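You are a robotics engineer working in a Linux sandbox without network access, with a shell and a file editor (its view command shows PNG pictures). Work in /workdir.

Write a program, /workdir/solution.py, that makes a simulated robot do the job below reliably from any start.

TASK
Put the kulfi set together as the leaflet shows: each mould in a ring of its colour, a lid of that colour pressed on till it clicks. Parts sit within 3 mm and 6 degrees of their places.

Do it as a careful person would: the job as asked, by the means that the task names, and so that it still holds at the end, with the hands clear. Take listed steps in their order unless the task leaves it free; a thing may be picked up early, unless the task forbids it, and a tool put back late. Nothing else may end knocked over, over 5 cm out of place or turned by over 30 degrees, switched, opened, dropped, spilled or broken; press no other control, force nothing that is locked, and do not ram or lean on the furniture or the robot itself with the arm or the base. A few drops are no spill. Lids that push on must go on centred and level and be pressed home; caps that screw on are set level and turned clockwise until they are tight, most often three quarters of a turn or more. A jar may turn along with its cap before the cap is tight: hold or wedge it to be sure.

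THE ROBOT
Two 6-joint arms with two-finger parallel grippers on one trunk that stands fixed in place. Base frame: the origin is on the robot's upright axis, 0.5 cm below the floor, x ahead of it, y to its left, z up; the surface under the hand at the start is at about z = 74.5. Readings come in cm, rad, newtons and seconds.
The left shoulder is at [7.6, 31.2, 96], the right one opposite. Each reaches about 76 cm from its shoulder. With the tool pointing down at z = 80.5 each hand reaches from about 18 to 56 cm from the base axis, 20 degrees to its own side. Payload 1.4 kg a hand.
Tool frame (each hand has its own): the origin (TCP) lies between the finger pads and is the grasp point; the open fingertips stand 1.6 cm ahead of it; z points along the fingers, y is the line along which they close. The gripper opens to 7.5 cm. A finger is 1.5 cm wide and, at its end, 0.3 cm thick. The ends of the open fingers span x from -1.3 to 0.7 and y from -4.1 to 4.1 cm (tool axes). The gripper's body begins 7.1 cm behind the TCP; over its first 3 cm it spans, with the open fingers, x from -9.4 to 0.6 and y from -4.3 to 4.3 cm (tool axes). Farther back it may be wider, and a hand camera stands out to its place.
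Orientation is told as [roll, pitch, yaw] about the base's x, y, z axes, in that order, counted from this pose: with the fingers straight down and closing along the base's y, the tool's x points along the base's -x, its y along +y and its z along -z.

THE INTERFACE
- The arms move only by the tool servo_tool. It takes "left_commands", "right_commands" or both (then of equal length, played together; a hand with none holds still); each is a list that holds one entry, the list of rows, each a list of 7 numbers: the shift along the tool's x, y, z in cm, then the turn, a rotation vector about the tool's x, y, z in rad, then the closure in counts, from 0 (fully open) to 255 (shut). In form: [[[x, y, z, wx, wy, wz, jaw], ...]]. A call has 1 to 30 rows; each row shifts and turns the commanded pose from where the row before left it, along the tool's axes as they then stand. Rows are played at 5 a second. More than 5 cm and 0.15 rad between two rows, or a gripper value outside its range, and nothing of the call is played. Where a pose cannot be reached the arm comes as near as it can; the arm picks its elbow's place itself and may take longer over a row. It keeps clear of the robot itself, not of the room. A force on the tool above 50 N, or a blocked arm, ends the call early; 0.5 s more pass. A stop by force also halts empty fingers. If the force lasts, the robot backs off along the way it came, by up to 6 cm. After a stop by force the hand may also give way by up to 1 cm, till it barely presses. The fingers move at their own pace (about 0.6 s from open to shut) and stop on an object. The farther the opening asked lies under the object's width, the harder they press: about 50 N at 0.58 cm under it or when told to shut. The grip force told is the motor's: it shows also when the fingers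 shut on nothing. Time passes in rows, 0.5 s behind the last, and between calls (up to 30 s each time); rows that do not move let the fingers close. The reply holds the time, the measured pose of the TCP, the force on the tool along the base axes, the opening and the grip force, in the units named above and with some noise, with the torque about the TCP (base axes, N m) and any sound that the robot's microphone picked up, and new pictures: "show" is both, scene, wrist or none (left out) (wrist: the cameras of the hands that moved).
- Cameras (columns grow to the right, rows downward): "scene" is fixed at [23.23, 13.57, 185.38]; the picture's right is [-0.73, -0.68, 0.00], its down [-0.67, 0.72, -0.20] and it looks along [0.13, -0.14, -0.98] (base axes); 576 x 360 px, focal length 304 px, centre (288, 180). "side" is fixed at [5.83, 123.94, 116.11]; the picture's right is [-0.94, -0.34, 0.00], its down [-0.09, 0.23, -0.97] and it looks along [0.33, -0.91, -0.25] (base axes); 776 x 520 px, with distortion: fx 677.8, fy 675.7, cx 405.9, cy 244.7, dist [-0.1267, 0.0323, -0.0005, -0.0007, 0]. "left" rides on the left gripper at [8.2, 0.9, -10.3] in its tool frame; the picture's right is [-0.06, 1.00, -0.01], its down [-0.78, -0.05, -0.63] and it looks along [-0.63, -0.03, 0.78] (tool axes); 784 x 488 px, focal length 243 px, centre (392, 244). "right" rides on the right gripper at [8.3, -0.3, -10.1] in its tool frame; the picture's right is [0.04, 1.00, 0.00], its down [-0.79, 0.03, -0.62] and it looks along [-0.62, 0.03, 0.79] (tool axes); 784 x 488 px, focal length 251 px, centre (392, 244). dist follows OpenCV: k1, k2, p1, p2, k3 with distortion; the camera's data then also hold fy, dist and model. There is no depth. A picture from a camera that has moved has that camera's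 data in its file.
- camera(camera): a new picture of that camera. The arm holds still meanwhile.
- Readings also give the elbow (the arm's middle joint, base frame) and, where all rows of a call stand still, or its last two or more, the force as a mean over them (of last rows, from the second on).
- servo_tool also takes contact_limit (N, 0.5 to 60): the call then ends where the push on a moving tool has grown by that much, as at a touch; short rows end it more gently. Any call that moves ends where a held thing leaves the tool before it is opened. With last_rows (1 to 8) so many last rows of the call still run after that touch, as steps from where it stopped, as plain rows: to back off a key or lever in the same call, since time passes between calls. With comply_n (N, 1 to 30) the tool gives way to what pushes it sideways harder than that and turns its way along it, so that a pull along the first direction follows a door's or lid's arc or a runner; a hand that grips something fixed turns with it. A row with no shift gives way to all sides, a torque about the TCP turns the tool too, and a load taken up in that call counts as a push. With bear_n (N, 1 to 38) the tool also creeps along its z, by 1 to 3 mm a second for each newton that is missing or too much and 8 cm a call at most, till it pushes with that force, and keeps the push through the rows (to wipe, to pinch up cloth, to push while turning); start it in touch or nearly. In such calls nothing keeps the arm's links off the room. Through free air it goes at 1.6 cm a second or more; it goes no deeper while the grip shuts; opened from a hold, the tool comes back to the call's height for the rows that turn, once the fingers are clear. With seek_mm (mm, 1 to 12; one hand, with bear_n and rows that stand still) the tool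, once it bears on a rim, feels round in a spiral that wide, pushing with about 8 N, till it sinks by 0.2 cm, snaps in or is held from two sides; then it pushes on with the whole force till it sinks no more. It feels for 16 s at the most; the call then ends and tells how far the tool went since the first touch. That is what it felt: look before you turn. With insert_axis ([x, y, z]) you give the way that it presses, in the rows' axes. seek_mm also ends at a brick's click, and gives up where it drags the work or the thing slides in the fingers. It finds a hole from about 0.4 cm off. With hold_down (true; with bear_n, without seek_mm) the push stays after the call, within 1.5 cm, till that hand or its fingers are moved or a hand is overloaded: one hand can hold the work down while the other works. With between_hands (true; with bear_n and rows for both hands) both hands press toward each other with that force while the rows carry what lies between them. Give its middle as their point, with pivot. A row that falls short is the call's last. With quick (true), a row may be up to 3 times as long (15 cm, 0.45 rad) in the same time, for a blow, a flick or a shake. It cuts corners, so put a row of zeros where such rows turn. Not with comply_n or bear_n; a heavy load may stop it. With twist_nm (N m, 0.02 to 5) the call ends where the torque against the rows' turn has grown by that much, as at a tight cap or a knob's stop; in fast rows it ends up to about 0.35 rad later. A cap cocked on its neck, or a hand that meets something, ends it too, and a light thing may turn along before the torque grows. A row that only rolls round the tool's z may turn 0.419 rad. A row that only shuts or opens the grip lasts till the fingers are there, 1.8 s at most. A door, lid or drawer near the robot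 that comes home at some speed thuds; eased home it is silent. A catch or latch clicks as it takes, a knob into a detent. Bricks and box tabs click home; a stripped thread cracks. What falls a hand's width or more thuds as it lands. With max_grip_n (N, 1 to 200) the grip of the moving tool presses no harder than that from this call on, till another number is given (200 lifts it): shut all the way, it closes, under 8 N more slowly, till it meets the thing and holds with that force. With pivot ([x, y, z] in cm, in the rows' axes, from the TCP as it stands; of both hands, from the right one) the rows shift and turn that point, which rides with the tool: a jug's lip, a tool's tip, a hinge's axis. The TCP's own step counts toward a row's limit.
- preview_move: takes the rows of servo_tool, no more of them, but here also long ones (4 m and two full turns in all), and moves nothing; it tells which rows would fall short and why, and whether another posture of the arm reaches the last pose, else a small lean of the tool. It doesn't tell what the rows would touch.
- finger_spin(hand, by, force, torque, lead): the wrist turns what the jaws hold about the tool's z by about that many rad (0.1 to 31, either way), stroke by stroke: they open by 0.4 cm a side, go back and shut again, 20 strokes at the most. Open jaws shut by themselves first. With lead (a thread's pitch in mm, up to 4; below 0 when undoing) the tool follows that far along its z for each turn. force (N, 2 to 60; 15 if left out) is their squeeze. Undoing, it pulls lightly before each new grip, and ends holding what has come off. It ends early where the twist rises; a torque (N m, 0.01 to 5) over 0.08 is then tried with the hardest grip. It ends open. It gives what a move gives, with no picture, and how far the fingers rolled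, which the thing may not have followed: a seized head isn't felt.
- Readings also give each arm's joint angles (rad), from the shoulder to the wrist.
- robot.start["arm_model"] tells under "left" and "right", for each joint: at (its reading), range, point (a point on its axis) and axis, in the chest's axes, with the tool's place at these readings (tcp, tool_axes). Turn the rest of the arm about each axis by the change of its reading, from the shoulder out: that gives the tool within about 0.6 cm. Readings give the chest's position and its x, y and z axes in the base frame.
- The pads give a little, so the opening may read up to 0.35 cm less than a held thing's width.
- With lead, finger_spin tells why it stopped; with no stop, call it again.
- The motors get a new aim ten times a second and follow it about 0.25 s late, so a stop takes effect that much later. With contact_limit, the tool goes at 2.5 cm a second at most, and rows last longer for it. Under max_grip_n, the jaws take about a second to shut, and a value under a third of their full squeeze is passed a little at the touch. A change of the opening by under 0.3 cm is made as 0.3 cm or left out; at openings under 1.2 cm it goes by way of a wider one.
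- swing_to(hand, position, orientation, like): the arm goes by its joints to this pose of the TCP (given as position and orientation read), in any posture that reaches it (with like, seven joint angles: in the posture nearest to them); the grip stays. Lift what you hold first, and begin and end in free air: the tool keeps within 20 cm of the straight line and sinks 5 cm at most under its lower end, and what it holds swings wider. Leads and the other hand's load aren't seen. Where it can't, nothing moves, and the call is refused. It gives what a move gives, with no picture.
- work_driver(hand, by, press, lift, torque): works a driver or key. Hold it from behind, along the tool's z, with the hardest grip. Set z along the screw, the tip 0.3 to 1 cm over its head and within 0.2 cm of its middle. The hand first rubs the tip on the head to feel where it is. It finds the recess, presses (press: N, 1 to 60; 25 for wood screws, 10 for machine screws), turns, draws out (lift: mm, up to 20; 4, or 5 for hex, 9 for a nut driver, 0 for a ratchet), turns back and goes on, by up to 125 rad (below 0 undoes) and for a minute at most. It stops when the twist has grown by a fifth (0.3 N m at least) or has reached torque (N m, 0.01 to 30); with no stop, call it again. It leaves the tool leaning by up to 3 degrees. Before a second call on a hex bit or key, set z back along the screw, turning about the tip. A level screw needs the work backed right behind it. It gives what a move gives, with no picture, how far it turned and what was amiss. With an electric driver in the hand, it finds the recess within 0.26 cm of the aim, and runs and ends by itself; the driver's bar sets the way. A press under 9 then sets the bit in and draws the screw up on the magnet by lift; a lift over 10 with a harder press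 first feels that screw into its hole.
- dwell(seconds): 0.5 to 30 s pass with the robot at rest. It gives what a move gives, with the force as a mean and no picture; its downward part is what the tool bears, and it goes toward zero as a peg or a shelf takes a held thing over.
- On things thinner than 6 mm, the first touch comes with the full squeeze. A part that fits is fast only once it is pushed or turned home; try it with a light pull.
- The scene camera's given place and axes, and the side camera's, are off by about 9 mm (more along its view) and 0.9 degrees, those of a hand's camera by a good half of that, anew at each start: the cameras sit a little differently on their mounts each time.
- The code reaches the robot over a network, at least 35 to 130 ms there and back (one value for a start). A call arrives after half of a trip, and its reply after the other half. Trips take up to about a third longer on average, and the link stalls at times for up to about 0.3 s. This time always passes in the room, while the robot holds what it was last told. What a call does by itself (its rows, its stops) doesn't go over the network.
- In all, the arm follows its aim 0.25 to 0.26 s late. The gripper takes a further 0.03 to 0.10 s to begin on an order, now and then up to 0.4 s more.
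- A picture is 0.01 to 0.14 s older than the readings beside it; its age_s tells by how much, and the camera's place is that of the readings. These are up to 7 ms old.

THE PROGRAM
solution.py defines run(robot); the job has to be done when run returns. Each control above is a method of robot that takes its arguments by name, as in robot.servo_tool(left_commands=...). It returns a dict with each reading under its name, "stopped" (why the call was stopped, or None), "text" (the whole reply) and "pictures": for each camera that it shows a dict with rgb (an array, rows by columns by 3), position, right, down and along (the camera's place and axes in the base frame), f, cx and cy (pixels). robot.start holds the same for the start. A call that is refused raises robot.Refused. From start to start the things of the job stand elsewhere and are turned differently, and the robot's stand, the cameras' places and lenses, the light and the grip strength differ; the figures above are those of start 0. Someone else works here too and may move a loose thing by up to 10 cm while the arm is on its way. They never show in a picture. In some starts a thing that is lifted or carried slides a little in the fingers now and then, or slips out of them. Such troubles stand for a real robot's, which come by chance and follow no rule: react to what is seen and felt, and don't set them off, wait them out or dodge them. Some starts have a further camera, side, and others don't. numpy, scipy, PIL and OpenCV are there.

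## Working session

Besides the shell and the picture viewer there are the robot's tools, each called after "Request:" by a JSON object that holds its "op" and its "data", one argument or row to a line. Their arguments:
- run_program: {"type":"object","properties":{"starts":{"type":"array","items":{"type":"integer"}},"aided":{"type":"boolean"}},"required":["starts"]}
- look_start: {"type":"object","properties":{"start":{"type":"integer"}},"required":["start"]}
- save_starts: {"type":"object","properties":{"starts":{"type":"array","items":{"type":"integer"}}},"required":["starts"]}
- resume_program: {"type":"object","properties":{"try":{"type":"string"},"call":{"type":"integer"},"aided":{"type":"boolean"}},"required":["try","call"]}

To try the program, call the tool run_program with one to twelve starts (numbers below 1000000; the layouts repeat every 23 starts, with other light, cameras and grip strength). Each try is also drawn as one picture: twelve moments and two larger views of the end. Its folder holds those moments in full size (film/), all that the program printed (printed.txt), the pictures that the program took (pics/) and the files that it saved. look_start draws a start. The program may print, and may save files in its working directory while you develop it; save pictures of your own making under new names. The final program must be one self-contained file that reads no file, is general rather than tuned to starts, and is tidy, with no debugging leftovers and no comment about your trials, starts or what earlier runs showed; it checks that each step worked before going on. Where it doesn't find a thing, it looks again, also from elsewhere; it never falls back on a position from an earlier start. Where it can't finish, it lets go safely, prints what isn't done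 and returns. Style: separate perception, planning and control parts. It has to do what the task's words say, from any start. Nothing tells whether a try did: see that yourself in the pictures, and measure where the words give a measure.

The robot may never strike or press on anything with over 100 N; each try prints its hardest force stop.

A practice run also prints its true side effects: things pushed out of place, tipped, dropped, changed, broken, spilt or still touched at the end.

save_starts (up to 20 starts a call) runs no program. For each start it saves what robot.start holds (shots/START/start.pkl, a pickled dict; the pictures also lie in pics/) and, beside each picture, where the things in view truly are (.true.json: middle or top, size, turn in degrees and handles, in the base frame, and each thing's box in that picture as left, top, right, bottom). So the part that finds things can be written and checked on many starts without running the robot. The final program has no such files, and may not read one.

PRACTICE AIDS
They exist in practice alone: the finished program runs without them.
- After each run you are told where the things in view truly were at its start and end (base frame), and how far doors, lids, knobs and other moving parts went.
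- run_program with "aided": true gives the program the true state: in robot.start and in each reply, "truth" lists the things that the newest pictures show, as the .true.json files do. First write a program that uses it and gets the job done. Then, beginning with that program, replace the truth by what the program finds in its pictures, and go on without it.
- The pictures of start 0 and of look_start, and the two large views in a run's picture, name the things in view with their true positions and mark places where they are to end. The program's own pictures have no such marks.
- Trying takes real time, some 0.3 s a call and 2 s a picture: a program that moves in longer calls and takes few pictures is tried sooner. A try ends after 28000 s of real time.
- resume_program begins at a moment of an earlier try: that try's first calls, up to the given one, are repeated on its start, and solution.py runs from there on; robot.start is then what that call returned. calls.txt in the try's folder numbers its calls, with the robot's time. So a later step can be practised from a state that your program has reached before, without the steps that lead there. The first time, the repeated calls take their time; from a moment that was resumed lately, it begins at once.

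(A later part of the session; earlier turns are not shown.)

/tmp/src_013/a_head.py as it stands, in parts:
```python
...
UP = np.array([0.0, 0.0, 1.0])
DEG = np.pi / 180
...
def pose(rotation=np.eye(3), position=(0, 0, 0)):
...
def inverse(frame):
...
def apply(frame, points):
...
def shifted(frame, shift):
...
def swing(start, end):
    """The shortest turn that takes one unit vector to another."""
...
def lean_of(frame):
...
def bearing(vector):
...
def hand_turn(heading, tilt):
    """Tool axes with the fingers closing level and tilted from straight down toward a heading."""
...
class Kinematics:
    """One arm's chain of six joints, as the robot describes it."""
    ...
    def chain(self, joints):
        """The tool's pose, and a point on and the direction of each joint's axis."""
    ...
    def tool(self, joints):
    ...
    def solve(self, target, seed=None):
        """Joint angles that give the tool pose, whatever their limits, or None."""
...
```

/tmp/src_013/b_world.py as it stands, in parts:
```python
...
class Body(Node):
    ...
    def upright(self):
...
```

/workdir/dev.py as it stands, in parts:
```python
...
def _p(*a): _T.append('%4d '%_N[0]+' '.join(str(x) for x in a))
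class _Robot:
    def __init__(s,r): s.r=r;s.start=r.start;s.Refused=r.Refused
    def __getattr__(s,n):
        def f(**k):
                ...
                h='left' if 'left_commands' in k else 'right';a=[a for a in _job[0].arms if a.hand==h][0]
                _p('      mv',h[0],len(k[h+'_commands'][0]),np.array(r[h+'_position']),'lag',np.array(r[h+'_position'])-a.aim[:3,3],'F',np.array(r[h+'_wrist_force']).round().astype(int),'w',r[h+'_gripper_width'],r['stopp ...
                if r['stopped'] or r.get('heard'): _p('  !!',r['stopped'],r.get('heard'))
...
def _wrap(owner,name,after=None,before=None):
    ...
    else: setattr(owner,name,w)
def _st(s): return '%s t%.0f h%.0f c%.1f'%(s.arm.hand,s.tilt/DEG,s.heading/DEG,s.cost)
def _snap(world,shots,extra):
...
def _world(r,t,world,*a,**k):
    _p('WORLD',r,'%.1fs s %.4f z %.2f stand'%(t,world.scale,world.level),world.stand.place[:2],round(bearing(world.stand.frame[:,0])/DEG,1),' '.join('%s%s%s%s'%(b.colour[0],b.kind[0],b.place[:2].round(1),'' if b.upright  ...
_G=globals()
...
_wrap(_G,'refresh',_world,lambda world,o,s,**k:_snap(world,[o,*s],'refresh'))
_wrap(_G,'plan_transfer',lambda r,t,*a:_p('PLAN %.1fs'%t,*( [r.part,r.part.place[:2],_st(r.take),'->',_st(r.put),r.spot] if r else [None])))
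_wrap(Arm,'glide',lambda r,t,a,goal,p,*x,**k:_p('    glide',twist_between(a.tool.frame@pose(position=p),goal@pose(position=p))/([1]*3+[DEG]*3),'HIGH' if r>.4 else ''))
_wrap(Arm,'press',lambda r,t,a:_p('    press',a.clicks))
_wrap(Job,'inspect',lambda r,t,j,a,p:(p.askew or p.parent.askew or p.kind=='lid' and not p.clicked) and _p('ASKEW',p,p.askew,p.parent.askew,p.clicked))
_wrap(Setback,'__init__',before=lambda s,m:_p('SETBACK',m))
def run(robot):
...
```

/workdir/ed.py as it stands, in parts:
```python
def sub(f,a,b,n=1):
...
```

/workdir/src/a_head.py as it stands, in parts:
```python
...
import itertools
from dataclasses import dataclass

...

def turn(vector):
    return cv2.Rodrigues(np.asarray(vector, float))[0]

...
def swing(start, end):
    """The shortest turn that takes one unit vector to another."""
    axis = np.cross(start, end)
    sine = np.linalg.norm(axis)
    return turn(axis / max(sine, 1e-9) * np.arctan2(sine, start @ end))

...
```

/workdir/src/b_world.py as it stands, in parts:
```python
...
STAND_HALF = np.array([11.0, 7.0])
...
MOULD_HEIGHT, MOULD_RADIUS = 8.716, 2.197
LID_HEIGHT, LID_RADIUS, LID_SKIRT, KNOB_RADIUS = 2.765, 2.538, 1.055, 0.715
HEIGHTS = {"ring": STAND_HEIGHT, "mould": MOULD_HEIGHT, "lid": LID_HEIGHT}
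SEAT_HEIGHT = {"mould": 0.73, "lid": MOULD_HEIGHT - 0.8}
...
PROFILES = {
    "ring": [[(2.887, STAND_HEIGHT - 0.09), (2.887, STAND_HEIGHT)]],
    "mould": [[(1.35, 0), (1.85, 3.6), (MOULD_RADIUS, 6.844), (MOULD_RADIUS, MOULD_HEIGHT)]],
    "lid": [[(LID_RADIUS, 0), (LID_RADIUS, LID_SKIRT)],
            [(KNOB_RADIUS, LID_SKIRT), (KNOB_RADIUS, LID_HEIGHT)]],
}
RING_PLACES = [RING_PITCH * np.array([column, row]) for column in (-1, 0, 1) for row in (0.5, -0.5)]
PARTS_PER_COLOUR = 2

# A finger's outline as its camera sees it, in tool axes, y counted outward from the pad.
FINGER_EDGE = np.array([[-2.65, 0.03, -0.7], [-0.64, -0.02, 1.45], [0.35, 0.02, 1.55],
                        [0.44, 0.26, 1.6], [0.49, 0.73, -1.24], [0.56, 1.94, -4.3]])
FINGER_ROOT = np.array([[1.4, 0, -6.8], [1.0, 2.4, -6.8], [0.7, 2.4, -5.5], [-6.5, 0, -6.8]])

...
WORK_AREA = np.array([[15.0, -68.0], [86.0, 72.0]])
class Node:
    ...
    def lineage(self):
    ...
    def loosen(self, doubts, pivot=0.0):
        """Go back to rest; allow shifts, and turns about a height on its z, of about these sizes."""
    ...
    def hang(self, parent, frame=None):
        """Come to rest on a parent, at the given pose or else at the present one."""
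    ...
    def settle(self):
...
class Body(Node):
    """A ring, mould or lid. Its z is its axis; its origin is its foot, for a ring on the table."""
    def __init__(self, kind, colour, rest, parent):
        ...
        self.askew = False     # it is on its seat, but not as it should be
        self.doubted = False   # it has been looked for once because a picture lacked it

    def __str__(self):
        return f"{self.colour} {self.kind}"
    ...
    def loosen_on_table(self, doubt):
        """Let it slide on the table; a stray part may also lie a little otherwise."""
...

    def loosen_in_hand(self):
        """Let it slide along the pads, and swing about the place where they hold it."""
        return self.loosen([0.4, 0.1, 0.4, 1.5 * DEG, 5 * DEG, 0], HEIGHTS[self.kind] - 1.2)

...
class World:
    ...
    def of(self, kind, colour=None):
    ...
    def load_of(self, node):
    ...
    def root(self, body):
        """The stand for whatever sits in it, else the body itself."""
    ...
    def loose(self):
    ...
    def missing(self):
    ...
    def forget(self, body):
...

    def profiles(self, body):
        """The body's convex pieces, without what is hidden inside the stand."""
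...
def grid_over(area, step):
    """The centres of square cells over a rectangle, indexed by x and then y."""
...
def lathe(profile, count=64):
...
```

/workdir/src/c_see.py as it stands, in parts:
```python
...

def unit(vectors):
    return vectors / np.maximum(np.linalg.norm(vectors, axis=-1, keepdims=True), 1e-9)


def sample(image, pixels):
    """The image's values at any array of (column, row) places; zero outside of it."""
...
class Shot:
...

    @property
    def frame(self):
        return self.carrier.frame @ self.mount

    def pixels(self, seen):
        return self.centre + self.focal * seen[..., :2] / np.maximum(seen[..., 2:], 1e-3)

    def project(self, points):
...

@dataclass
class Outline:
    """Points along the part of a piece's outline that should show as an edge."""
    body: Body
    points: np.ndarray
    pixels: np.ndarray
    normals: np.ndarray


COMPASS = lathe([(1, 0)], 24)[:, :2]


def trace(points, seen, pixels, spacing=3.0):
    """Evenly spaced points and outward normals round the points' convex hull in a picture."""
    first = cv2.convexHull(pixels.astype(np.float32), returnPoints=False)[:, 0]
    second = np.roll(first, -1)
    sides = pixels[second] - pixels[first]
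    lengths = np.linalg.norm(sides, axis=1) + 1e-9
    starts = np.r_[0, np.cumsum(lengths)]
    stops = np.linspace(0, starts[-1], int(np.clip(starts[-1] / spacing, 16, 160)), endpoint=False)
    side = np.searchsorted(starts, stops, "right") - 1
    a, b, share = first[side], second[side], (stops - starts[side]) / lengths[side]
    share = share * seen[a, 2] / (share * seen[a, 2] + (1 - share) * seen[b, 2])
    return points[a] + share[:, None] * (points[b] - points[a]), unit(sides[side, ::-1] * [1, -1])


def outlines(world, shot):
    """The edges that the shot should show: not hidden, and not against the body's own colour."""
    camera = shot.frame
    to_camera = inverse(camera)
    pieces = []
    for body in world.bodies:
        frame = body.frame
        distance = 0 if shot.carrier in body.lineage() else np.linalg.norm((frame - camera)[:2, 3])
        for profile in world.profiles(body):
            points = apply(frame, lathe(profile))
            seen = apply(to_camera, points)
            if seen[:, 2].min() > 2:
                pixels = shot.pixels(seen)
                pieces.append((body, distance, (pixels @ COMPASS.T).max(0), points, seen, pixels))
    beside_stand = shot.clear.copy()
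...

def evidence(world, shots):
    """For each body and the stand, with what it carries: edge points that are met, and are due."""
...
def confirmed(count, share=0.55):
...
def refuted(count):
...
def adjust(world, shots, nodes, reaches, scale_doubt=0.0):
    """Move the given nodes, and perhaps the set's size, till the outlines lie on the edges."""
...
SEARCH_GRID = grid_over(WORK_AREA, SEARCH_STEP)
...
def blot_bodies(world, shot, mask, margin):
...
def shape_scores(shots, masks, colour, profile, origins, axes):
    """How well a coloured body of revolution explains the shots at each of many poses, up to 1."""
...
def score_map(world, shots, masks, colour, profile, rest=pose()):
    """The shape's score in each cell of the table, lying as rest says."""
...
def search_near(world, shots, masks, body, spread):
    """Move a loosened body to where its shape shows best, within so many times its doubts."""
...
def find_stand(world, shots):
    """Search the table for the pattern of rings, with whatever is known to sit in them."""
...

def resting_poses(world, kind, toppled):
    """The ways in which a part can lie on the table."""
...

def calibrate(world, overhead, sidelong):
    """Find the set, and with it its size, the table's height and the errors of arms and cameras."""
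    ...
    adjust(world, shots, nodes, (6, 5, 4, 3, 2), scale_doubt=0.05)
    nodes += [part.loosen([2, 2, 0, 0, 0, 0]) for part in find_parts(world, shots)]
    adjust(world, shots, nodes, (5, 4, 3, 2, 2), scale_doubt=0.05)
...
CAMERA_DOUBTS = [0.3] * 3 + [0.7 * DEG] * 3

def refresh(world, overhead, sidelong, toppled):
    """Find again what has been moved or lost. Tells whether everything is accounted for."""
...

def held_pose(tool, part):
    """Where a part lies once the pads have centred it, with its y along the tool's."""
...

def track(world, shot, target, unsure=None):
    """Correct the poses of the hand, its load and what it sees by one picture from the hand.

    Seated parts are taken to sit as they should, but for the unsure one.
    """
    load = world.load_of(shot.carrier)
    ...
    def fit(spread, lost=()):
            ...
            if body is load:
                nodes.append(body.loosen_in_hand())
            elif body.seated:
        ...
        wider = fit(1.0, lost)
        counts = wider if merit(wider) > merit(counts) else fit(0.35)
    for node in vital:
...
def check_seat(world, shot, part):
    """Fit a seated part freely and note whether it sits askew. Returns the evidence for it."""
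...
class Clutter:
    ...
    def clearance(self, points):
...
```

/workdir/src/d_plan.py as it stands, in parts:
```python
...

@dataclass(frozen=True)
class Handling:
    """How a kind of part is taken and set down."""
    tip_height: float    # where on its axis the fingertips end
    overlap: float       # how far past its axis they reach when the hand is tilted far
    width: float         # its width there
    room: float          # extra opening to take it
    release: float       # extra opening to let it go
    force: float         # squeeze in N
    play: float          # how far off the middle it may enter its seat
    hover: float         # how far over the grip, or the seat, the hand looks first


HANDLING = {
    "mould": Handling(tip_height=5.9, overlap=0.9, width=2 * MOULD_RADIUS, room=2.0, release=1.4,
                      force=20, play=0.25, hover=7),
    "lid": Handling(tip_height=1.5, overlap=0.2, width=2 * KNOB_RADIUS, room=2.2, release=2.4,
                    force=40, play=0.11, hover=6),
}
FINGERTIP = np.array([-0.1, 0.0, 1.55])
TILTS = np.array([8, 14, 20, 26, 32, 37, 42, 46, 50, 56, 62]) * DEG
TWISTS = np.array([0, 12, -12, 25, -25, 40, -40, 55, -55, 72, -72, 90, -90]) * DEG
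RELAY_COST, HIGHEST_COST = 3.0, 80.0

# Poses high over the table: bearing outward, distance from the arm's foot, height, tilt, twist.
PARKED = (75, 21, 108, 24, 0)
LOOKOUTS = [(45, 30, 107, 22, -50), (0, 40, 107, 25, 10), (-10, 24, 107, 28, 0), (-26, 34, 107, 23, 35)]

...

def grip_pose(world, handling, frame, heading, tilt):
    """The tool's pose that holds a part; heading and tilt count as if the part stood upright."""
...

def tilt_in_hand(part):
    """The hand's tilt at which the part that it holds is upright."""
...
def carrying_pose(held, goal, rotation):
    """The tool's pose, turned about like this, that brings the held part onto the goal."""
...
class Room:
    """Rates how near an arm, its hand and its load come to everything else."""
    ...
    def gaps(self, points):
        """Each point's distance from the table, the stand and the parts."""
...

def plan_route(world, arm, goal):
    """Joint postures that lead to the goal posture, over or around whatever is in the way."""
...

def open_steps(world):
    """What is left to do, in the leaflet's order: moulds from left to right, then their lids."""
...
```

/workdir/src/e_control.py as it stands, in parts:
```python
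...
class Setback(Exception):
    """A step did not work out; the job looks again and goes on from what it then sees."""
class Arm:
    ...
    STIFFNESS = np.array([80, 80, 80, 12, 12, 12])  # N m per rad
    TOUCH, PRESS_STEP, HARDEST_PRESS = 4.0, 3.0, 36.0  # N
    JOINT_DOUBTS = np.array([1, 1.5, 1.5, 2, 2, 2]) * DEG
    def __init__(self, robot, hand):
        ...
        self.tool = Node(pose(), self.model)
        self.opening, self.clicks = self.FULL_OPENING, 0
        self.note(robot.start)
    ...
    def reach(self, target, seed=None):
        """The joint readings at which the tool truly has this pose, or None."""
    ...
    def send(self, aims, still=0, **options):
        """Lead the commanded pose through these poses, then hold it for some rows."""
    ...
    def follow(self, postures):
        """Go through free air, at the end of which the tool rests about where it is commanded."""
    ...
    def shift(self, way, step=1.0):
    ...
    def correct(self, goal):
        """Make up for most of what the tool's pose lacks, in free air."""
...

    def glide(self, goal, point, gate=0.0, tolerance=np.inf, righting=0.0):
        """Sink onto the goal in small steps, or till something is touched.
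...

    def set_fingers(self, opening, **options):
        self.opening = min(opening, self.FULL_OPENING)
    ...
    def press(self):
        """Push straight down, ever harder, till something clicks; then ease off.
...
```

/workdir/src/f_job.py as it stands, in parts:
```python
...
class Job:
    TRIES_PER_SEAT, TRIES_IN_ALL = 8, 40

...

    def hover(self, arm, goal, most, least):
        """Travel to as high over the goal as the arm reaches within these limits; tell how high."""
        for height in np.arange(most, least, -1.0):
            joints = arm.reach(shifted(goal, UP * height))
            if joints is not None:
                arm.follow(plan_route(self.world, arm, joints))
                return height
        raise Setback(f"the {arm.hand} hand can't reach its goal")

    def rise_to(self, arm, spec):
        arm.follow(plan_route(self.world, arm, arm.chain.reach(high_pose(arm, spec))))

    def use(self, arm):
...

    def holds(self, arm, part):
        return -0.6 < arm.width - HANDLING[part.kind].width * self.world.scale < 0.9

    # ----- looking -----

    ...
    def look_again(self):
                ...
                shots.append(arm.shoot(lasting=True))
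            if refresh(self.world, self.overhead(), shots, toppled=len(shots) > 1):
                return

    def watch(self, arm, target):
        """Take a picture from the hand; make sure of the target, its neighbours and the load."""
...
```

View /workdir/v/a.png

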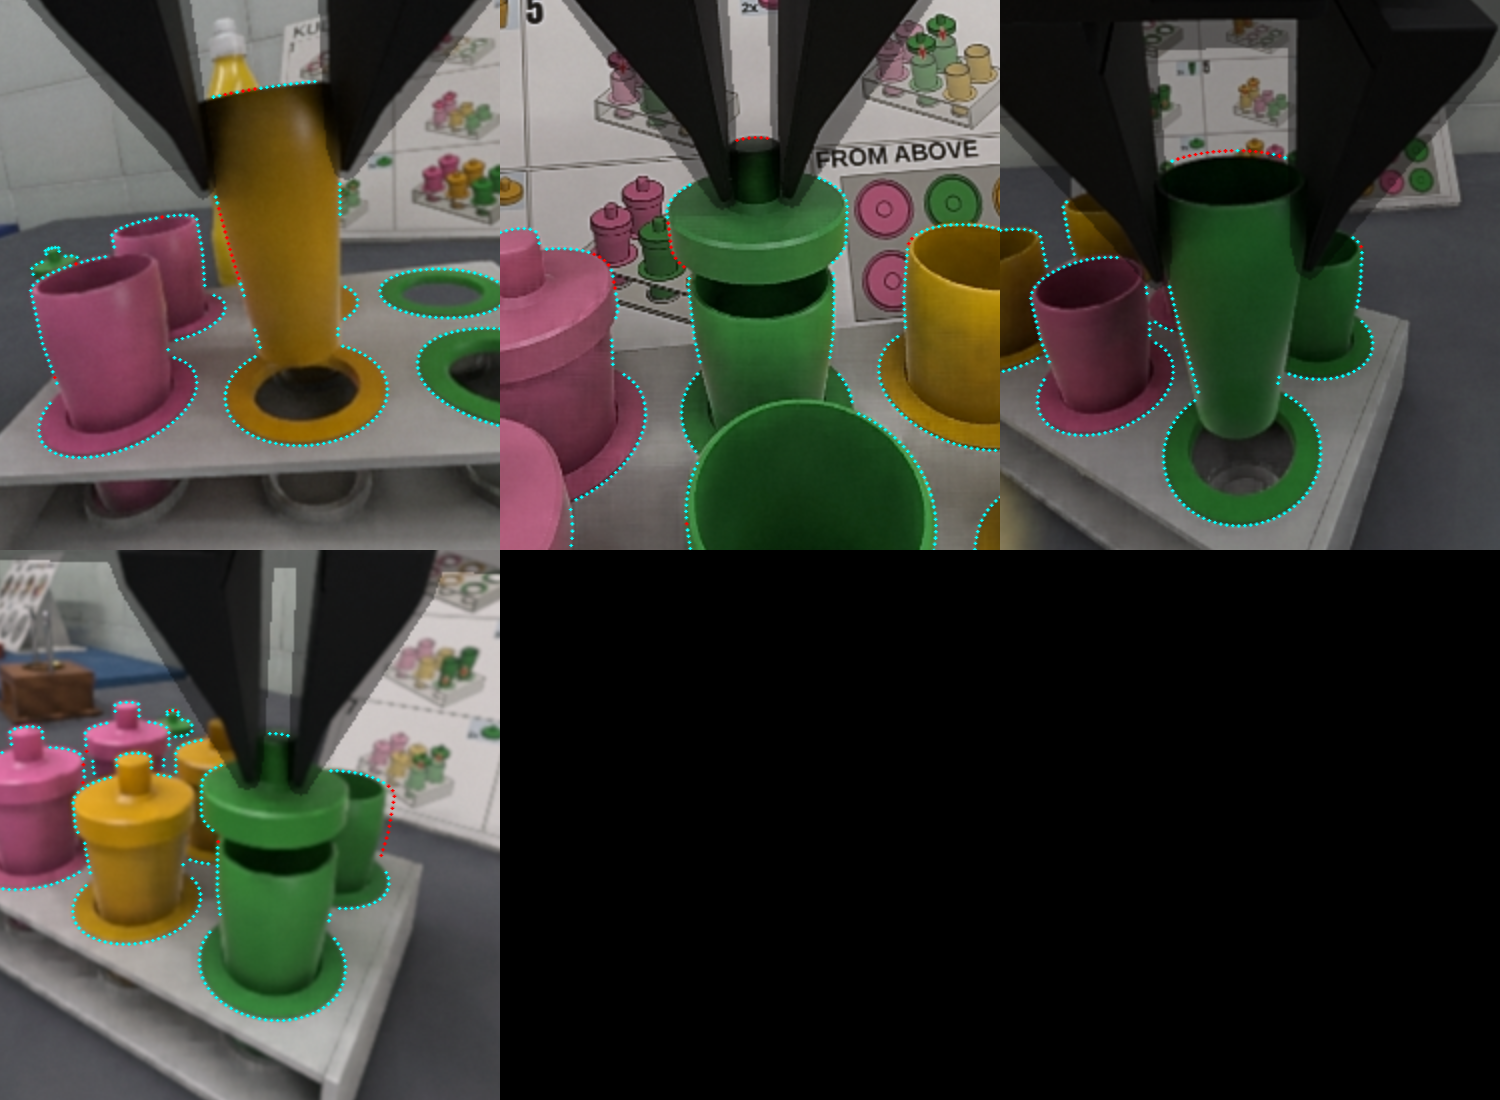

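```bash
cd /workdir && python - <<'E'
from ed import *
# ---------- geometry / world
sub('a_head.py','''    axis = np.cross(start, end)
    sine = np.linalg.norm(axis)
    return turn(axis / max(sine, 1e-9) * np.arctan2(sine, start @ end))''','''    axis = np.cross(start, end)
    return turn(unit(axis) * np.arctan2(np.linalg.norm(axis), start @ end))''')
between('c_see.py','def unit(','def sample(','')
sub('a_head.py','def turn(vector):','''def unit(vectors):
    return vectors / np.maximum(np.linalg.norm(vectors, axis=-1, keepdims=True), 1e-20)


def turn(vector):''')
sub('b_world.py','PARTS_PER_COLOUR = 2\n','''PARTS_PER_COLOUR = 2

# How far a part's axis leans when it lies on its side, and leans from which it falls upright.
LYING_LEAN = {"mould": 83 * DEG, "lid": 137 * DEG}
RIGHTING_LEANS = {"mould": [0.0], "lid": np.array([0, 20, 38, 52]) * DEG}
''')
sub('b_world.py','''    def profiles(self, body):''','''    def surface(self, kind):
        return np.concatenate([lathe(profile) for profile in PROFILES[kind]]) * self.scale

    def resting_pose(self, kind, heading, lean):
        """A part that leans toward a heading, with its middle over the origin, touching z = 0."""
        rotation = turn(UP * heading) @ turn([0, lean, 0])
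        points = self.surface(kind) @ rotation.T
        return pose(rotation, [*-points.mean(0)[:2], -points[:, 2].min()])

    def profiles(self, body):''')
sub('b_world.py','''        self.doubted = False   # it has been looked for once because a picture lacked it
''','''        self.doubted = False   # it has been looked for once because a picture lacked it
        self.fumbles = 0       # setbacks since it was gripped
''')
sub('b_world.py','''    @property
    def stray(''','''    @property
    def centre(self):
        return apply(self.frame, UP * self.middle)

    @property
    def stray(''')
# ---------- perception
between('c_see.py','def resting_poses(','def calibrate(','''def resting_candidates(world, shots, masks, kind, colour, toppled):
    """Parts that may stand, or also lie, on the table."""
    profile, attitudes = np.array(PROFILES[kind][0]) * world.scale, [(0, 0)]
    if toppled:
        attitudes += [(0, np.pi)] + [(angle * DEG, LYING_LEAN[kind]) for angle in range(0, 360, 15)]
    for heading, lean in attitudes:
        rest = world.resting_pose(kind, heading, lean)
        scores = score_map(world, shots, masks, colour, profile, rest)
        for cell in SEARCH_GRID[(scores > 0.3) & (scores == ndimage.maximum_filter(scores, 7))]:
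            from_stand = apply(inverse(world.stand.frame), [*cell, 0])[:2]
            if np.any(abs(from_stand) > STAND_HALF * world.scale):
                yield Body(kind, colour, shifted(rest, [*cell, 0]), world.table)


def perched_candidates(world, shots, masks, kind, colour):
    """Parts that may lie anyhow on or against something, where most shots show their colour."""
    cells = grid_over(WORK_AREA, 1.0).reshape(-1, 2)
    points = np.concatenate([np.column_stack([cells, np.full(len(cells), z)]) for z in range(1, 13)])
    shown, due = 0, 1.5
    for shot, mask in zip(shots, masks):
        pixels = shot.project(points + UP * world.level)
        shown, due = shown + sample(shot.likeness[colour] * mask, pixels), due + sample(mask, pixels)
    middle = np.median(points[np.argsort(shown / due)[-9:]], axis=0)
    for heading, lean in [(0, 0)] + [(angle, 70) for angle in range(0, 360, 60)]:
        part = Body(kind, colour, world.resting_pose(kind, heading * DEG, lean * DEG), world.table)
        part.rest[:3, 3] = middle - part.rest[:3, 2] * part.middle
        search_near(world, shots, masks, part.loosen([1.2] * 3 + [0.4, 0.4, 0], part.middle), 1).settle()
        if lean_of(part.rest) < 100 * DEG:
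            yield part


def find_parts(world, shots, toppled=False, perched=False):
    """Add the missing parts that the shots show, clearest first, and return them."""
    def unexplained():
        masks = [shot.clear.copy() for shot in shots]
        for shot, mask in zip(shots, masks):
            blot_bodies(world, shot, mask, margin=0)
        return masks

    def score(body):
        frame = body.frame
        return shape_scores(shots, masks, body.colour, world.profiles(body)[0],
                            frame[None, :3, 3], frame[:3, 2])[0] - 0.04 * body.stray

    def has_room(body):
        return all(np.linalg.norm(other.centre - body.centre) > 3.5 for other in world.loose())

    masks, candidates, found = unexplained(), [], []
    for kind, colour in world.missing():
        if perched:
            candidates += perched_candidates(world, shots, masks, kind, colour)
        else:
            candidates += resting_candidates(world, shots, masks, kind, colour, toppled)
    while True:
        wanted = world.missing()
        candidates = [c for c in candidates if (c.kind, c.colour) in wanted and has_room(c)]
        scores = [score(candidate) for candidate in candidates]
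        if not candidates or max(scores) < 0.42:
            return found
        found.append(candidates[int(np.argmax(scores))])
        world.bodies.append(found[-1])
        masks = unexplained()


''')
sub('c_see.py','nodes += [part.loosen([2, 2, 0, 0, 0, 0]) for part','nodes += [part.loosen_on_table(2) for part')
between('c_see.py','def refresh(','def held_pose(','''def refresh(world, overhead, sidelong):
    """Find again what has been moved or lost. Tells whether everything is accounted for."""
    shots, many_views = [overhead, *sidelong], len(sidelong) > 1

    def fit():
        things = [world.stand.loosen([1, 1, 0, 0, 0, 0.1])]
        things += [part.loosen_on_table(1.0) for part in world.loose()]
        adjust(world, shots, things + [shot.carrier.loosen(CAMERA_DOUBTS) for shot in sidelong],
               (6, 5, 4, 3, 2, 2))
        for node in things:
            node.settle()
        return evidence(world, shots)

    def weed(counts):
        for part in world.loose():
            if counts[part][1] >= 10 and not confirmed(counts[part]) or part.stray and not many_views:
                world.forget(part)
            elif lean_of(part.rest) < 8 * DEG and part.rest[2, 3] < 0.4:
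                part.rest = pose(position=part.rest[:3, 3] * [1, 1, 0])

    if not confirmed(fit()[world.stand], 0.62):
        find_stand(world, shots)
    weed(fit())
    if find_parts(world, shots, toppled=True):
        weed(fit())
    if many_views and find_parts(world, shots, perched=True):
        weed(fit())
    return confirmed(fit()[world.stand]) and not world.missing()


''')
sub('c_see.py','def track(world, shot, target, unsure=None):','def track(world, shot, target, unsure=None, slide=1.0):')
sub('c_see.py','''    Seated parts are taken to sit as they should, but for the unsure one.
''','''    Seated parts are taken to sit as they should, but for the unsure one. Slide scales how far
    the load is expected to lie from where it was last seen.
''')
sub('c_see.py','body.loosen_in_hand())','body.loosen_in_hand(1.0 if body in lost else slide))')
sub('c_see.py','merit(wider) > merit(counts) else','merit(wider) > merit(counts) + 0.1 else')
sub('b_world.py','def loosen_in_hand(self):','def loosen_in_hand(self, share):')
sub('b_world.py','''        return self.loosen([0.4, 0.1, 0.4, 1.5 * DEG, 5 * DEG, 0], HEIGHTS[self.kind] - 1.2)''',
'''        doubts = np.array([0.3, 0.08, 0.3, 1.5 * DEG, 4 * DEG, 0])
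        return self.loosen(share * doubts, HEIGHTS[self.kind] - 1.0)''')
# ---------- planning
between('d_plan.py','@dataclass(frozen=True)','# Poses high over','''@dataclass(frozen=True)
class Handling:
    """How a part is taken and set down."""
    height: float        # where on its axis it is gripped
    depth: float         # how far the fingertips reach past that place
    width: float         # its width there
    room: float          # extra opening to take it
    release: float       # extra opening to let it go
    force: float         # squeeze in N
    play: float          # how far off the middle it may enter its seat
    hover: float         # how far over the grip, or the seat, the hand looks first


BY_THE_NECK = Handling(height=6.9, depth=1.0, width=2 * MOULD_RADIUS, room=2.0, release=1.5,
                       force=20, play=0.25, hover=7)
BY_THE_KNOB = Handling(height=2.05, depth=0.4, width=2 * KNOB_RADIUS, room=2.2, release=2.4,
                       force=40, play=0.11, hover=6)
BY_THE_BRIM = Handling(height=0.5, depth=0.7, width=2 * LID_RADIUS, room=2.0, release=2.0,
                       force=20, play=0.3, hover=7)

FINGERTIP = np.array([-0.1, 0.0, 1.55])
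TILTS = np.array([8, 14, 20, 26, 32, 37, 42, 46, 50, 56, 62]) * DEG
STRAY_TILTS = np.arange(-160, 161, 6) * DEG
TWISTS = np.array([0, 12, -12, 25, -25, 40, -40, 55, -55, 72, -72, 90, -90]) * DEG
RELAY_COST, HIGHEST_COST = 3.0, 80.0

''')
between('d_plan.py','def grip_pose(','def tilt_in_hand(','''def handling_of(part):
    if part.kind == "mould":
        return BY_THE_NECK
    return BY_THE_KNOB if lean_of(part.frame) < 55 * DEG else BY_THE_BRIM


def grip_pose(world, handling, frame, heading, tilt):
    """The tool's pose that holds a part; heading and tilt count as if the part stood upright."""
    rotation = hand_turn(heading, tilt)
    place = UP * handling.height * world.scale - rotation @ (FINGERTIP - UP * handling.depth)
    return pose(swing(UP, frame[:3, 2]), frame[:3, 3]) @ pose(rotation, place)


''')
between('d_plan.py','@dataclass\nclass Stance','def plan_route(','''@dataclass
class Stance:
    """How an arm holds a part that has the pose `frame`."""
    cost: float
    arm: object
    handling: Handling
    frame: np.ndarray = None
    heading: float = None
    tilt: float = None

    def grip(self, world, frame):
        return grip_pose(world, self.handling, frame, self.heading, self.tilt)


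def awkwardness(rotation, outward):
    """How far a hand's attitude is from the one that suits an arm reaching out this way."""
    heading = bearing(np.cross(rotation[:, 1], UP))
    ahead, _, up = turn(-UP * heading) @ rotation[:, 2]
    tilt, twist = np.arctan2(ahead, -up) / DEG, ((heading - outward) / DEG + 180) % 360 - 180
    if not -43 < tilt < 66 or abs(twist) > 115 or abs(rotation[2, 1]) > 0.55:
        return np.inf
    return 0.4 * ((tilt - 20) / 14) ** 2 + 0.5 * (twist / 45) ** 2 + 10 * rotation[2, 1] ** 2


def stances(world, arms, handling, frame, spare, tilts=TILTS):
    """For each arm and tilt, the best way to take or set down a part that has this pose."""
    in_stand = any(world.stand in body.lineage() for body in spare)
    width = handling.width * world.scale + (handling.release if in_stand else handling.room)
    best = {}
    for arm in arms:
        room, outward = Room(world, arm, width, spare), bearing(frame[:3, 3] - arm.chain.foot)
        headings = outward + TWISTS
        if lean_of(frame) > 15 * DEG:
            headings = bearing(frame[:3, 2]) + np.r_[TWISTS[:5], TWISTS[:5] + np.pi]
        if lean_of(frame) > 160 * DEG:
            headings = np.arange(0, 360, 20) * DEG
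        for tilt, heading in itertools.product(tilts, headings):
            grip = grip_pose(world, handling, frame, heading, tilt)
            cost = awkwardness(grip[:3, :3], outward)
            least = best[arm, tilt].cost if (arm, tilt) in best else HIGHEST_COST
            low = arm.reach(grip) if cost < least else None
            high = None if low is None else arm.reach(shifted(grip, UP * handling.hover), low)
            if high is not None:
                cost += 8 * max(0.0, 0.8 - min(low[2], high[2])) ** 2
                cost += room.cost(np.linspace(low, high, 3), margin=1.4)
                if cost < least:
                    best[arm, tilt] = Stance(cost, arm, handling, frame, heading, tilt)
    return best


@dataclass
class Transfer:
    """One pick and place, to a seat or, without one, to the table."""
    cost: float = np.inf
    take: Stance = None
    put: Stance = None
    part: Body = None
    seat: Body = None


def cheapest(options):
    return min(options, key=lambda option: option.cost, default=Transfer())


def link(takes, puts, part=None, seat=None, extra=0.0):
    return cheapest(Transfer(takes[key].cost + puts[key].cost + extra, takes[key], puts[key], part, seat)
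                    for key in takes if key in puts)


def free_spots(world, arms, part, distance, count=3):
    """Roomy places on the table at about this distance from the arms' feet."""
    cells = grid_over(np.array([[28.0, -50.0], [58.0, 52.0]]), 2.0).reshape(-1, 2)
    spots = np.column_stack([cells, np.full(len(cells), world.level)])
    room = Room(world, arms[0], 0, [part])
    room.level = -np.inf
    space = np.minimum(room.gaps(spots + UP), world.clutter.clearance(spots + UP))
    distances = np.array([np.linalg.norm(cells - arm.chain.foot[:2], axis=1) for arm in arms])
    merit = np.minimum(space, 8) - 0.2 * abs(distances - distance).max(0) - 99 * (space < 4.5)
    chosen = []
    while len(chosen) < count and merit.max() > -50:
        chosen.append(spots[merit.argmax()])
        merit[np.linalg.norm(spots - chosen[-1], axis=1) < 7] = -99
    return chosen


def plan_seating(world, arms, kind, seat):
    """The best move toward filling a seat: straight there, or first to where a better grip is had."""
    there = [body for body in world.bodies if seat in body.lineage()]
    parts = there[1:2] or [part for part in world.loose()
                           if (part.kind, part.colour) == (kind, seat.colour) and not part.stray]
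    if not parts:
        return Transfer()
    handling = handling_of(parts[0])
    puts = stances(world, arms, handling, seat.frame @ world.seat(kind), there)
    takes = {part: stances(world, arms, handling, part.frame, there if part.seated else [part])
             for part in parts}
    options = [link(takes[part], puts, part, seat) for part in parts]
    if cheapest(options).cost > RELAY_COST + cheapest(puts.values()).cost and not parts[0].seated:
        for part in parts:
            for spot in free_spots(world, arms, part, distance=43):
                between = stances(world, arms, handling, pose(position=spot), [part])
                options.append(link(takes[part], between, part, extra=RELAY_COST + link(between, puts).cost))
    return cheapest(options)


def plan_setting_down(world, arm, handling, part, takes):
    """The best move that leaves a part upright on the table, or lying so that it can be righted."""
    def ways(lean, tilts):
        for spot in free_spots(world, [arm], part, distance=34):
            outward = bearing(spot - arm.chain.foot)
            for heading in outward + np.arange(0, 360 if lean else 1, 60) * DEG:
                frame = shifted(world.resting_pose(part.kind, heading, lean), spot)
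                yield stances(world, [arm], handling, frame, [part], tilts)

    def righting(takes):
        return cheapest(link(takes, puts, part, extra=2 * (lean / (30 * DEG)) ** 2) for lean, puts in rights)

    tilts = {*STRAY_TILTS, *(tilt for _, tilt in takes)}
    rights = []
    for lean in RIGHTING_LEANS[part.kind]:
        if righting(takes).cost > 2 * RELAY_COST:
            rights += [(lean, puts) for puts in ways(lean, tilts)]
    options = [righting(takes)]
    if options[0].cost > 6 * RELAY_COST:
        options += [link(takes, lying, part, extra=RELAY_COST + min(righting(lying).cost, 40))
                    for lying in ways(LYING_LEAN[part.kind], tilts)]
    return cheapest(options)


def plan_righting(world, arms, part):
    handling = handling_of(part)
    takes = {arm: stances(world, [arm], handling, part.frame, [part], STRAY_TILTS) for arm in arms}
    return cheapest(plan_setting_down(world, arm, handling, part, takes[arm]) for arm in arms if takes[arm])


def plan_held(world, arm, handling, part, seat):
    """Where to take a part that is already in the hand: to the seat if that is easy, else aside."""
    tilt = tilt_in_hand(part)
    takes = {(arm, tilt): Stance(0.0, arm, handling)}
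    if seat and handling is not BY_THE_BRIM:
        puts = stances(world, [arm], handling, seat.frame @ world.seat(part.kind), [seat], [tilt])
        if cheapest(puts.values()).cost < 4 * RELAY_COST:
            return link(takes, puts, part, seat)
    return plan_setting_down(world, arm, handling, part, takes)


''')
between('d_plan.py','def open_steps(',None,'''@dataclass(frozen=True)
class Step:
    """A part to be put on a seat or, without one, to be stood up on the table."""
    kind: str
    colour: str
    seat: Body = None

    def __str__(self):
        return f"a {self.colour} {self.kind} " + (f"is not home on its {self.seat.kind}" if self.seat
                                                  else "lies astray")


def open_steps(world):
    """What is left to do: tidy up, then the leaflet's order, moulds from left to right, then lids."""
    steps = [Step(part.kind, part.colour) for part in world.loose() if part.stray]
    rings = world.of("ring")
    moulds = [world.load_of(ring) for ring in rings]
    steps += [Step("mould", ring.colour, ring) for ring, mould in zip(rings, moulds)
              if mould is None or mould.askew]
    for mould in moulds:
        lid = mould and world.load_of(mould)
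        if mould and not mould.askew and not (lid and lid.clicked):
            steps.append(Step("lid", mould.colour, mould))
    return steps
''')
# ---------- control
sub('e_control.py','''    TOUCH, PRESS''','''    LOST_MOTION = np.array([0, 1.5, 1.5, 5.5, 0, 0]) * DEG  # what friction swallows at a reversal
    TOUCH, PRESS''')
sub('e_control.py','''        self.opening, self.clicks = self.FULL_OPENING, 0''','''        self.opening, self.handling, self.clicks = self.FULL_OPENING, None, 0''')
between('e_control.py','    def glide(','    def set_fingers(','''    def run_up(self, high, low):
        """The posture from which to reach `high`, so that no joint reverses on the way to `low`."""
        return np.clip(high - np.sign(low - high) * self.LOST_MOTION, self.chain.low, self.chain.high)

    def glide(self, goal, point, tolerance, gate=0.0):
        """Sink onto the goal in small steps, or till something is touched; tell how high it ends.

        The readings steer a point of the tool, so that friction can't hold it off its line. Before
        that point sinks through a gate, so high over the goal, it waits to be within the tolerance.
        """
        heights, pushes, sinks = [], [], []
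        while True:
            height = (apply(self.tool.frame, point) - apply(goal, point))[2]
            in_gate = point + goal[2, :3] * max(0.0, gate - height)
            error = (apply(goal, in_gate) - apply(self.tool.frame, in_gate))[:2]
            heights.append(height)
            pushes.append(self.push)
            stalled = len(sinks) > 1 and heights[-3] - height <= 0.5 * sum(sinks[-2:])
            leeway = height - gate - (0.25 if gate else -0.2)
            wait = leeway > 0 and sinks.count(0) < 6 and np.linalg.norm(error) > max(tolerance, 0.25 * leeway)
            if stalled and np.mean(pushes[-2:]) > self.TOUCH or len(sinks) > 45:
                return height
            if height < 0.12 and not wait:
                return height
            sinks.append(0 if wait else np.clip(0.3 * height, 0.25, 0.8))
            steering = 0.6 if height > gate - 1.5 and leeway > -0.6 - gate / 3 else 0
            self.send([shifted(self.aim, np.r_[steering * np.clip(error, -1, 1), -sinks[-1]])])

    def grip(self, handling):
        self.handling = handling
        self.set_fingers(0, max_grip_n=handling.force)

''')
sub('e_control.py','steering = 0.6 if height > gate - 1.5 and leeway > -0.6 - gate / 3 else 0','steering = 0 if gate and height < gate / 2 else 0.6')
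# ---------- job
between('f_job.py','    def hover(','    def rise_to(','''    def hover(self, arm, goal, most, least):
        """Travel to as high over the goal as the arm reaches within these limits; tell how high."""
        low = arm.reach(goal)
        for height in np.arange(most, least, -1.0):
            high = arm.reach(shifted(goal, UP * height))
            if high is not None and low is not None:
                start = arm.run_up(high, low)
                arm.follow([*plan_route(self.world, arm, start), *np.linspace(start, high, 4)])
                return height
        raise Setback(f"the {arm.hand} hand can't reach its goal")

''')
between('f_job.py','    def holds(','    # ----- looking','''    def holds(self, arm):
        return -0.6 < arm.width - arm.handling.width * self.world.scale < 0.9

''')
sub('f_job.py',', shots, toppled=len(shots) > 1)',', shots)')
between('f_job.py','    def watch(',None,'''    def watch(self, arm, target, slide=1.0):
        """Take a picture from the hand; make sure of the load, the target and their neighbours."""
        world, shot = self.world, arm.shoot()
        load = world.load_of(arm.tool)
        tilt = load and tilt_in_hand(load)
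        counts = track(world, shot, target, target if target and target.askew else None, slide)
        if load and not self.holds(arm):
            raise Setback(f"the {load} has left the fingers")
        if load and target and not confirmed(counts[load], 0.5):
            raise Setback(f"the {load} can't be made out in the fingers")
        if load and abs(tilt_in_hand(load) - tilt) > 12 * DEG:
            raise Setback(f"the {load} has swung in the fingers")
        if target and not confirmed(counts[world.root(target)], 0.6):
            raise Setback(f"the {target} is not where it was")
        for part in world.loose():
            near = np.linalg.norm((part.place - arm.tool.place)[:2]) < 20
            if near and refuted(counts[part]) and not part.doubted:
                part.doubted = True
                raise Setback(f"a {part} nearby is not where it was")
        return shot, counts

    def inspect(self, arm, part):
        """Look whether a seated part sits as it should, and any other that seems not to."""
        shot, counts = self.watch(arm, part)
        for body in [b for b in self.world.bodies if b.seated and self.world.stand in b.lineage()]:
            if body in part.lineage() or counts[body][1] >= 20 and not confirmed(counts[body]):
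                if refuted(check_seat(self.world, shot, body)) and body is part:
                    self.world.forget(part)
                    raise Setback(f"the {part} has not stayed in its place")

    # ----- handling -----

    def approach(self, arm, target, goal, point, high, low):
        """Come down over a goal that is worked out anew after a picture at each of two heights."""
        high = self.hover(arm, goal(), max(high, low + 2), low + 0.5)
        self.watch(arm, target)
        arm.correct(shifted(goal(), UP * max(high - 1, low + 0.5)))
        if arm.glide(shifted(goal(), UP * low), point, tolerance=0.4) > 0.5:
            raise Setback(f"something is in the way over the {target or 'table'}")
        self.watch(arm, target, slide=0.3)

    def pick(self, part, stance):
        arm, world, handling = stance.arm, self.world, stance.handling

        def goal():
            return stance.grip(world, part.frame)

        self.use(arm)
        opening = arm.opening = min(handling.width * world.scale + handling.room, arm.FULL_OPENING)
        top = max(apply(b.frame, world.surface(b.kind))[:, 2].max() for b in world.bodies
                  if part in b.lineage())
        self.approach(arm, part, goal, FINGERTIP, handling.hover, top + 1.3 - apply(goal(), FINGERTIP)[2])
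        if arm.glide(shifted(goal(), 0.1 * UP), FINGERTIP, tolerance=0.25) > 0.4:
            raise Setback(f"the fingers did not get round the {part}")
        arm.grip(handling)
        if not self.holds(arm):
            arm.set_fingers(opening)
            raise Setback(f"the fingers missed the {part}")

    def put_on_table(self, part, stance):
        arm, world = stance.arm, self.world

        def goal():
            return carrying_pose(part.rest, stance.frame, stance.grip(world, stance.frame)[:3, :3])

        self.approach(arm, None, goal, part.rest[:3, 3], stance.handling.hover, 2.0)
        if arm.glide(shifted(goal(), -0.2 * UP), part.rest[:3, 3], tolerance=1.0, gate=1.5) > 2.5:
            raise Setback(f"the {part} did not get down to the table")
        lying = lean_of(stance.frame) > 60 * DEG
        part.hang(world.table, part.frame if lying else pose(position=[*part.place[:2], world.level]))
        self.let_go(arm)
        self.watch(arm, part)

    def put_on_seat(self, part, stance, seat):
        """Lower the held part into its place; if it catches, try again a little nearer or farther."""
        arm, world, handling = stance.arm, self.world, stance.handling

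        def goal(aside=0.0):
            rest = pose(position=(seat.frame @ world.seat(part.kind))[:3, 3] + aside)
            return carrying_pose(part.rest, rest, hand_turn(stance.heading, stance.tilt))

        depth = (HEIGHTS[seat.kind] - SEAT_HEIGHT[part.kind]) * world.scale
        high = max(handling.hover, HEIGHTS[part.kind] * world.scale + 2)
        clicks, ahead = arm.clicks, turn(UP * stance.heading)[:, 0]
        for aside in handling.play * np.array([0, -1.2, 1.2]):
            self.approach(arm, seat, goal, part.rest[:3, 3], high, depth + 1.6)
            if arm.glide(goal(aside * ahead), part.rest[:3, 3], handling.play, depth) < 0.4:
                part.hang(seat, seat.frame @ world.seat(part.kind))
                return self.fasten(arm, part, clicks)
            arm.shift(UP * high)
            if seat.seated:
                self.inspect(arm, seat)
            if seat.askew:
                break
        raise Setback(f"the {part} did not go down into its place")

    def fasten(self, arm, part, clicks):
        """Press a seated lid unless it has clicked since that count; let go; look at the result."""
        try:
            if part.kind == "lid" and arm.clicks == clicks:
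                arm.press()
        finally:
            part.clicked, part.askew = part.kind == "lid" and arm.clicks > clicks, False
            self.let_go(arm)
        self.inspect(arm, part)

    def let_go(self, arm):
        arm.set_fingers(arm.width + arm.handling.release)
        arm.shift(UP * (arm.handling.hover + 1))

    # ----- the course of the job -----

    def held(self):
        return self.working and self.world.load_of(self.working.tool)

    def plan(self, step):
        world, held = self.world, self.held()
        if held:
            held.fumbles += 1
            fits = step and (held.kind, held.colour) == (step.kind, step.colour) and held.fumbles < 3
            seat = step.seat if fits and not world.load_of(step.seat) else None
            return plan_held(world, self.working, self.working.handling, held, seat)
        if step.seat:
            return plan_seating(world, self.arms, step.kind, step.seat)
        return cheapest(plan_righting(world, self.arms, part) for part in world.loose()
                        if part.stray and (part.kind, part.colour) == (step.kind, step.colour))

    def carry_out(self, transfer):
        if transfer.cost > HIGHEST_COST:
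            raise Setback("there is no safe way to make the next move")
        part, arm = transfer.part, transfer.take.arm
        if part is not self.held():
            self.pick(part, transfer.take)
            if part.seated and not part.askew:
                return self.fasten(arm, part, arm.clicks)
            part.hang(arm.tool, held_pose(arm.tool.frame, part.frame))
            part.askew, part.fumbles = False, 0
            arm.shift(UP * arm.handling.hover)
        if transfer.seat:
            self.put_on_seat(part, transfer.put, transfer.seat)
        else:
            self.put_on_table(part, transfer.put)

    def recover(self):
        """Get the hand clear, and see how things stand."""
        arm = self.working
        if self.held() and not self.holds(arm):
            self.world.forget(self.held())
        if arm and arm.tool.place[2] < self.world.level + 16:
            arm.shift(5 * UP)
        self.look_again()

    def run(self):
        self.survey()
        tries, troubled = Counter(), False
        for move in range(self.MOST_MOVES + 3):
            try:
                if troubled:
                    self.recover()
                steps = [step for step in open_steps(self.world) if tries[step] < self.TRIES_PER_STEP]
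                step = steps[0] if steps and move < self.MOST_MOVES else None
                if not step and not self.held():
                    break
                tries[step] += 1
                self.carry_out(self.plan(step))
                troubled = False
            except Setback as setback:
                print(f"Looking again, as {setback}.")
                troubled = True
        self.use(None)
        for step in open_steps(self.world):
            print(f"Not done: {step}.")


def run(robot):
    Job(robot).run()
''')
sub('f_job.py','TRIES_PER_SEAT, TRIES_IN_ALL = 8, 40','TRIES_PER_STEP, MOST_MOVES = 8, 45')
sub('a_head.py','from dataclasses','from collections import Counter\nfrom dataclasses')
D='/workdir/dev.py'
between(D,"_wrap(_G,'plan_transfer'","_wrap(Arm,'glide'","""_wrap(Job,'plan',lambda r,t,*a:_p('PLAN %.1fs'%t,*([r.part,r.part.place[:2],_st(r.take),'->',_st(r.put),'' if r.seat else 'TABLE %s lean %.0f'%(r.put.frame[:2,3],lean_of(r.put.frame)/DEG),'c%.1f'%r.cost] if r.part else [None])))
_wrap(_G,'check_seat',lambda r,t,w,s,p:p.askew and _p('ASKEW',p))
""")
between(D,"_wrap(Job,'inspect'","_wrap(Setback","_wrap(Job,'inspect',lambda r,t,j,a,p:p.kind=='lid' and not p.clicked and _p('ASKEW no click',p))\n")
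sub(D,"s.tilt/DEG,s.heading/DEG","(s.tilt or 0)/DEG,(s.heading or 0)/DEG")
sub(D,"'' if b.upright else 'TOPPLED'","'STRAY z%.1f l%.0f h%.0f'%(b.rest[2,3],lean_of(b.rest)/DEG,bearing(b.rest[:3,2])/DEG) if b.stray else ''")
sub(D,"'w',r[h+'_gripper_width'],","'w',r[h+'_gripper_width'],_jl(a,r),")
sub(D,"class _Robot:","""def _jl(a,r):
    q=np.array(r[a.hand+'_joint angles'])[Kinematics.JOINTS];c=a.chain.solve(a.aim,q)
    return '' if c is None else 'dq '+' '.join('%.1f'%x for x in (q-c)/DEG)
class _Robot:""")
E
grep -n "upright" src/*.py | grep -v '"""' | head; cat exp/p1.py
```

```text
src/b_world.py:29:# How far a part's axis leans when it lies on its side, and leans from which it falls upright.
import sys; sys.path[:0]=['/workdir']
from lib import *
import time,types
for st,W,shots in pickle.load(open('/tmp/cal.pkl','rb'))[int(sys.argv[1])::2]:
    S=log(8,st)[0][2];J=Job(types.SimpleNamespace(start=S));W.clutter=Clutter(W,shots[0],shots[1:]);W.table.settle()
    for a,s in zip(J.arms,(shots[1],shots[5])):
        a.model.slack[:]=s.carrier.parent.slack;a.model.slack[6:9]*=-1;a.mount=s.mount
        assert all(a.chain.reach(high_pose(a,x)) is not None for x in LOOKOUTS+[PARKED])
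    o=[];t=time.time()
    while open_steps(W):
        kind,seat=open_steps(W)[0];T=plan_transfer(W,J.arms,kind,seat)
        if T is None: o.append('FAIL');break
        a=T.take.arm
        o.append('%s%s%.0f:%.1f/%.1f%s'%(kind[0],a.hand[0].upper(),T.take.tilt/DEG,T.take.cost,T.put.cost,'' if T.spot is None else '>'))
        if len(o)==1: R=plan_route(W,a,a.reach(shifted(grip_pose(W,kind,T.part.place,T.take.heading,T.take.tilt),7*UP)))
        if T.spot is None: T.part.hang(seat,seat.frame@W.seat(kind));T.part.clicked=True
        else: T.part.hang(W.table,pose(position=T.spot))
    print(st,'%.0fs'%(time.time()-t),' '.join(o))
```

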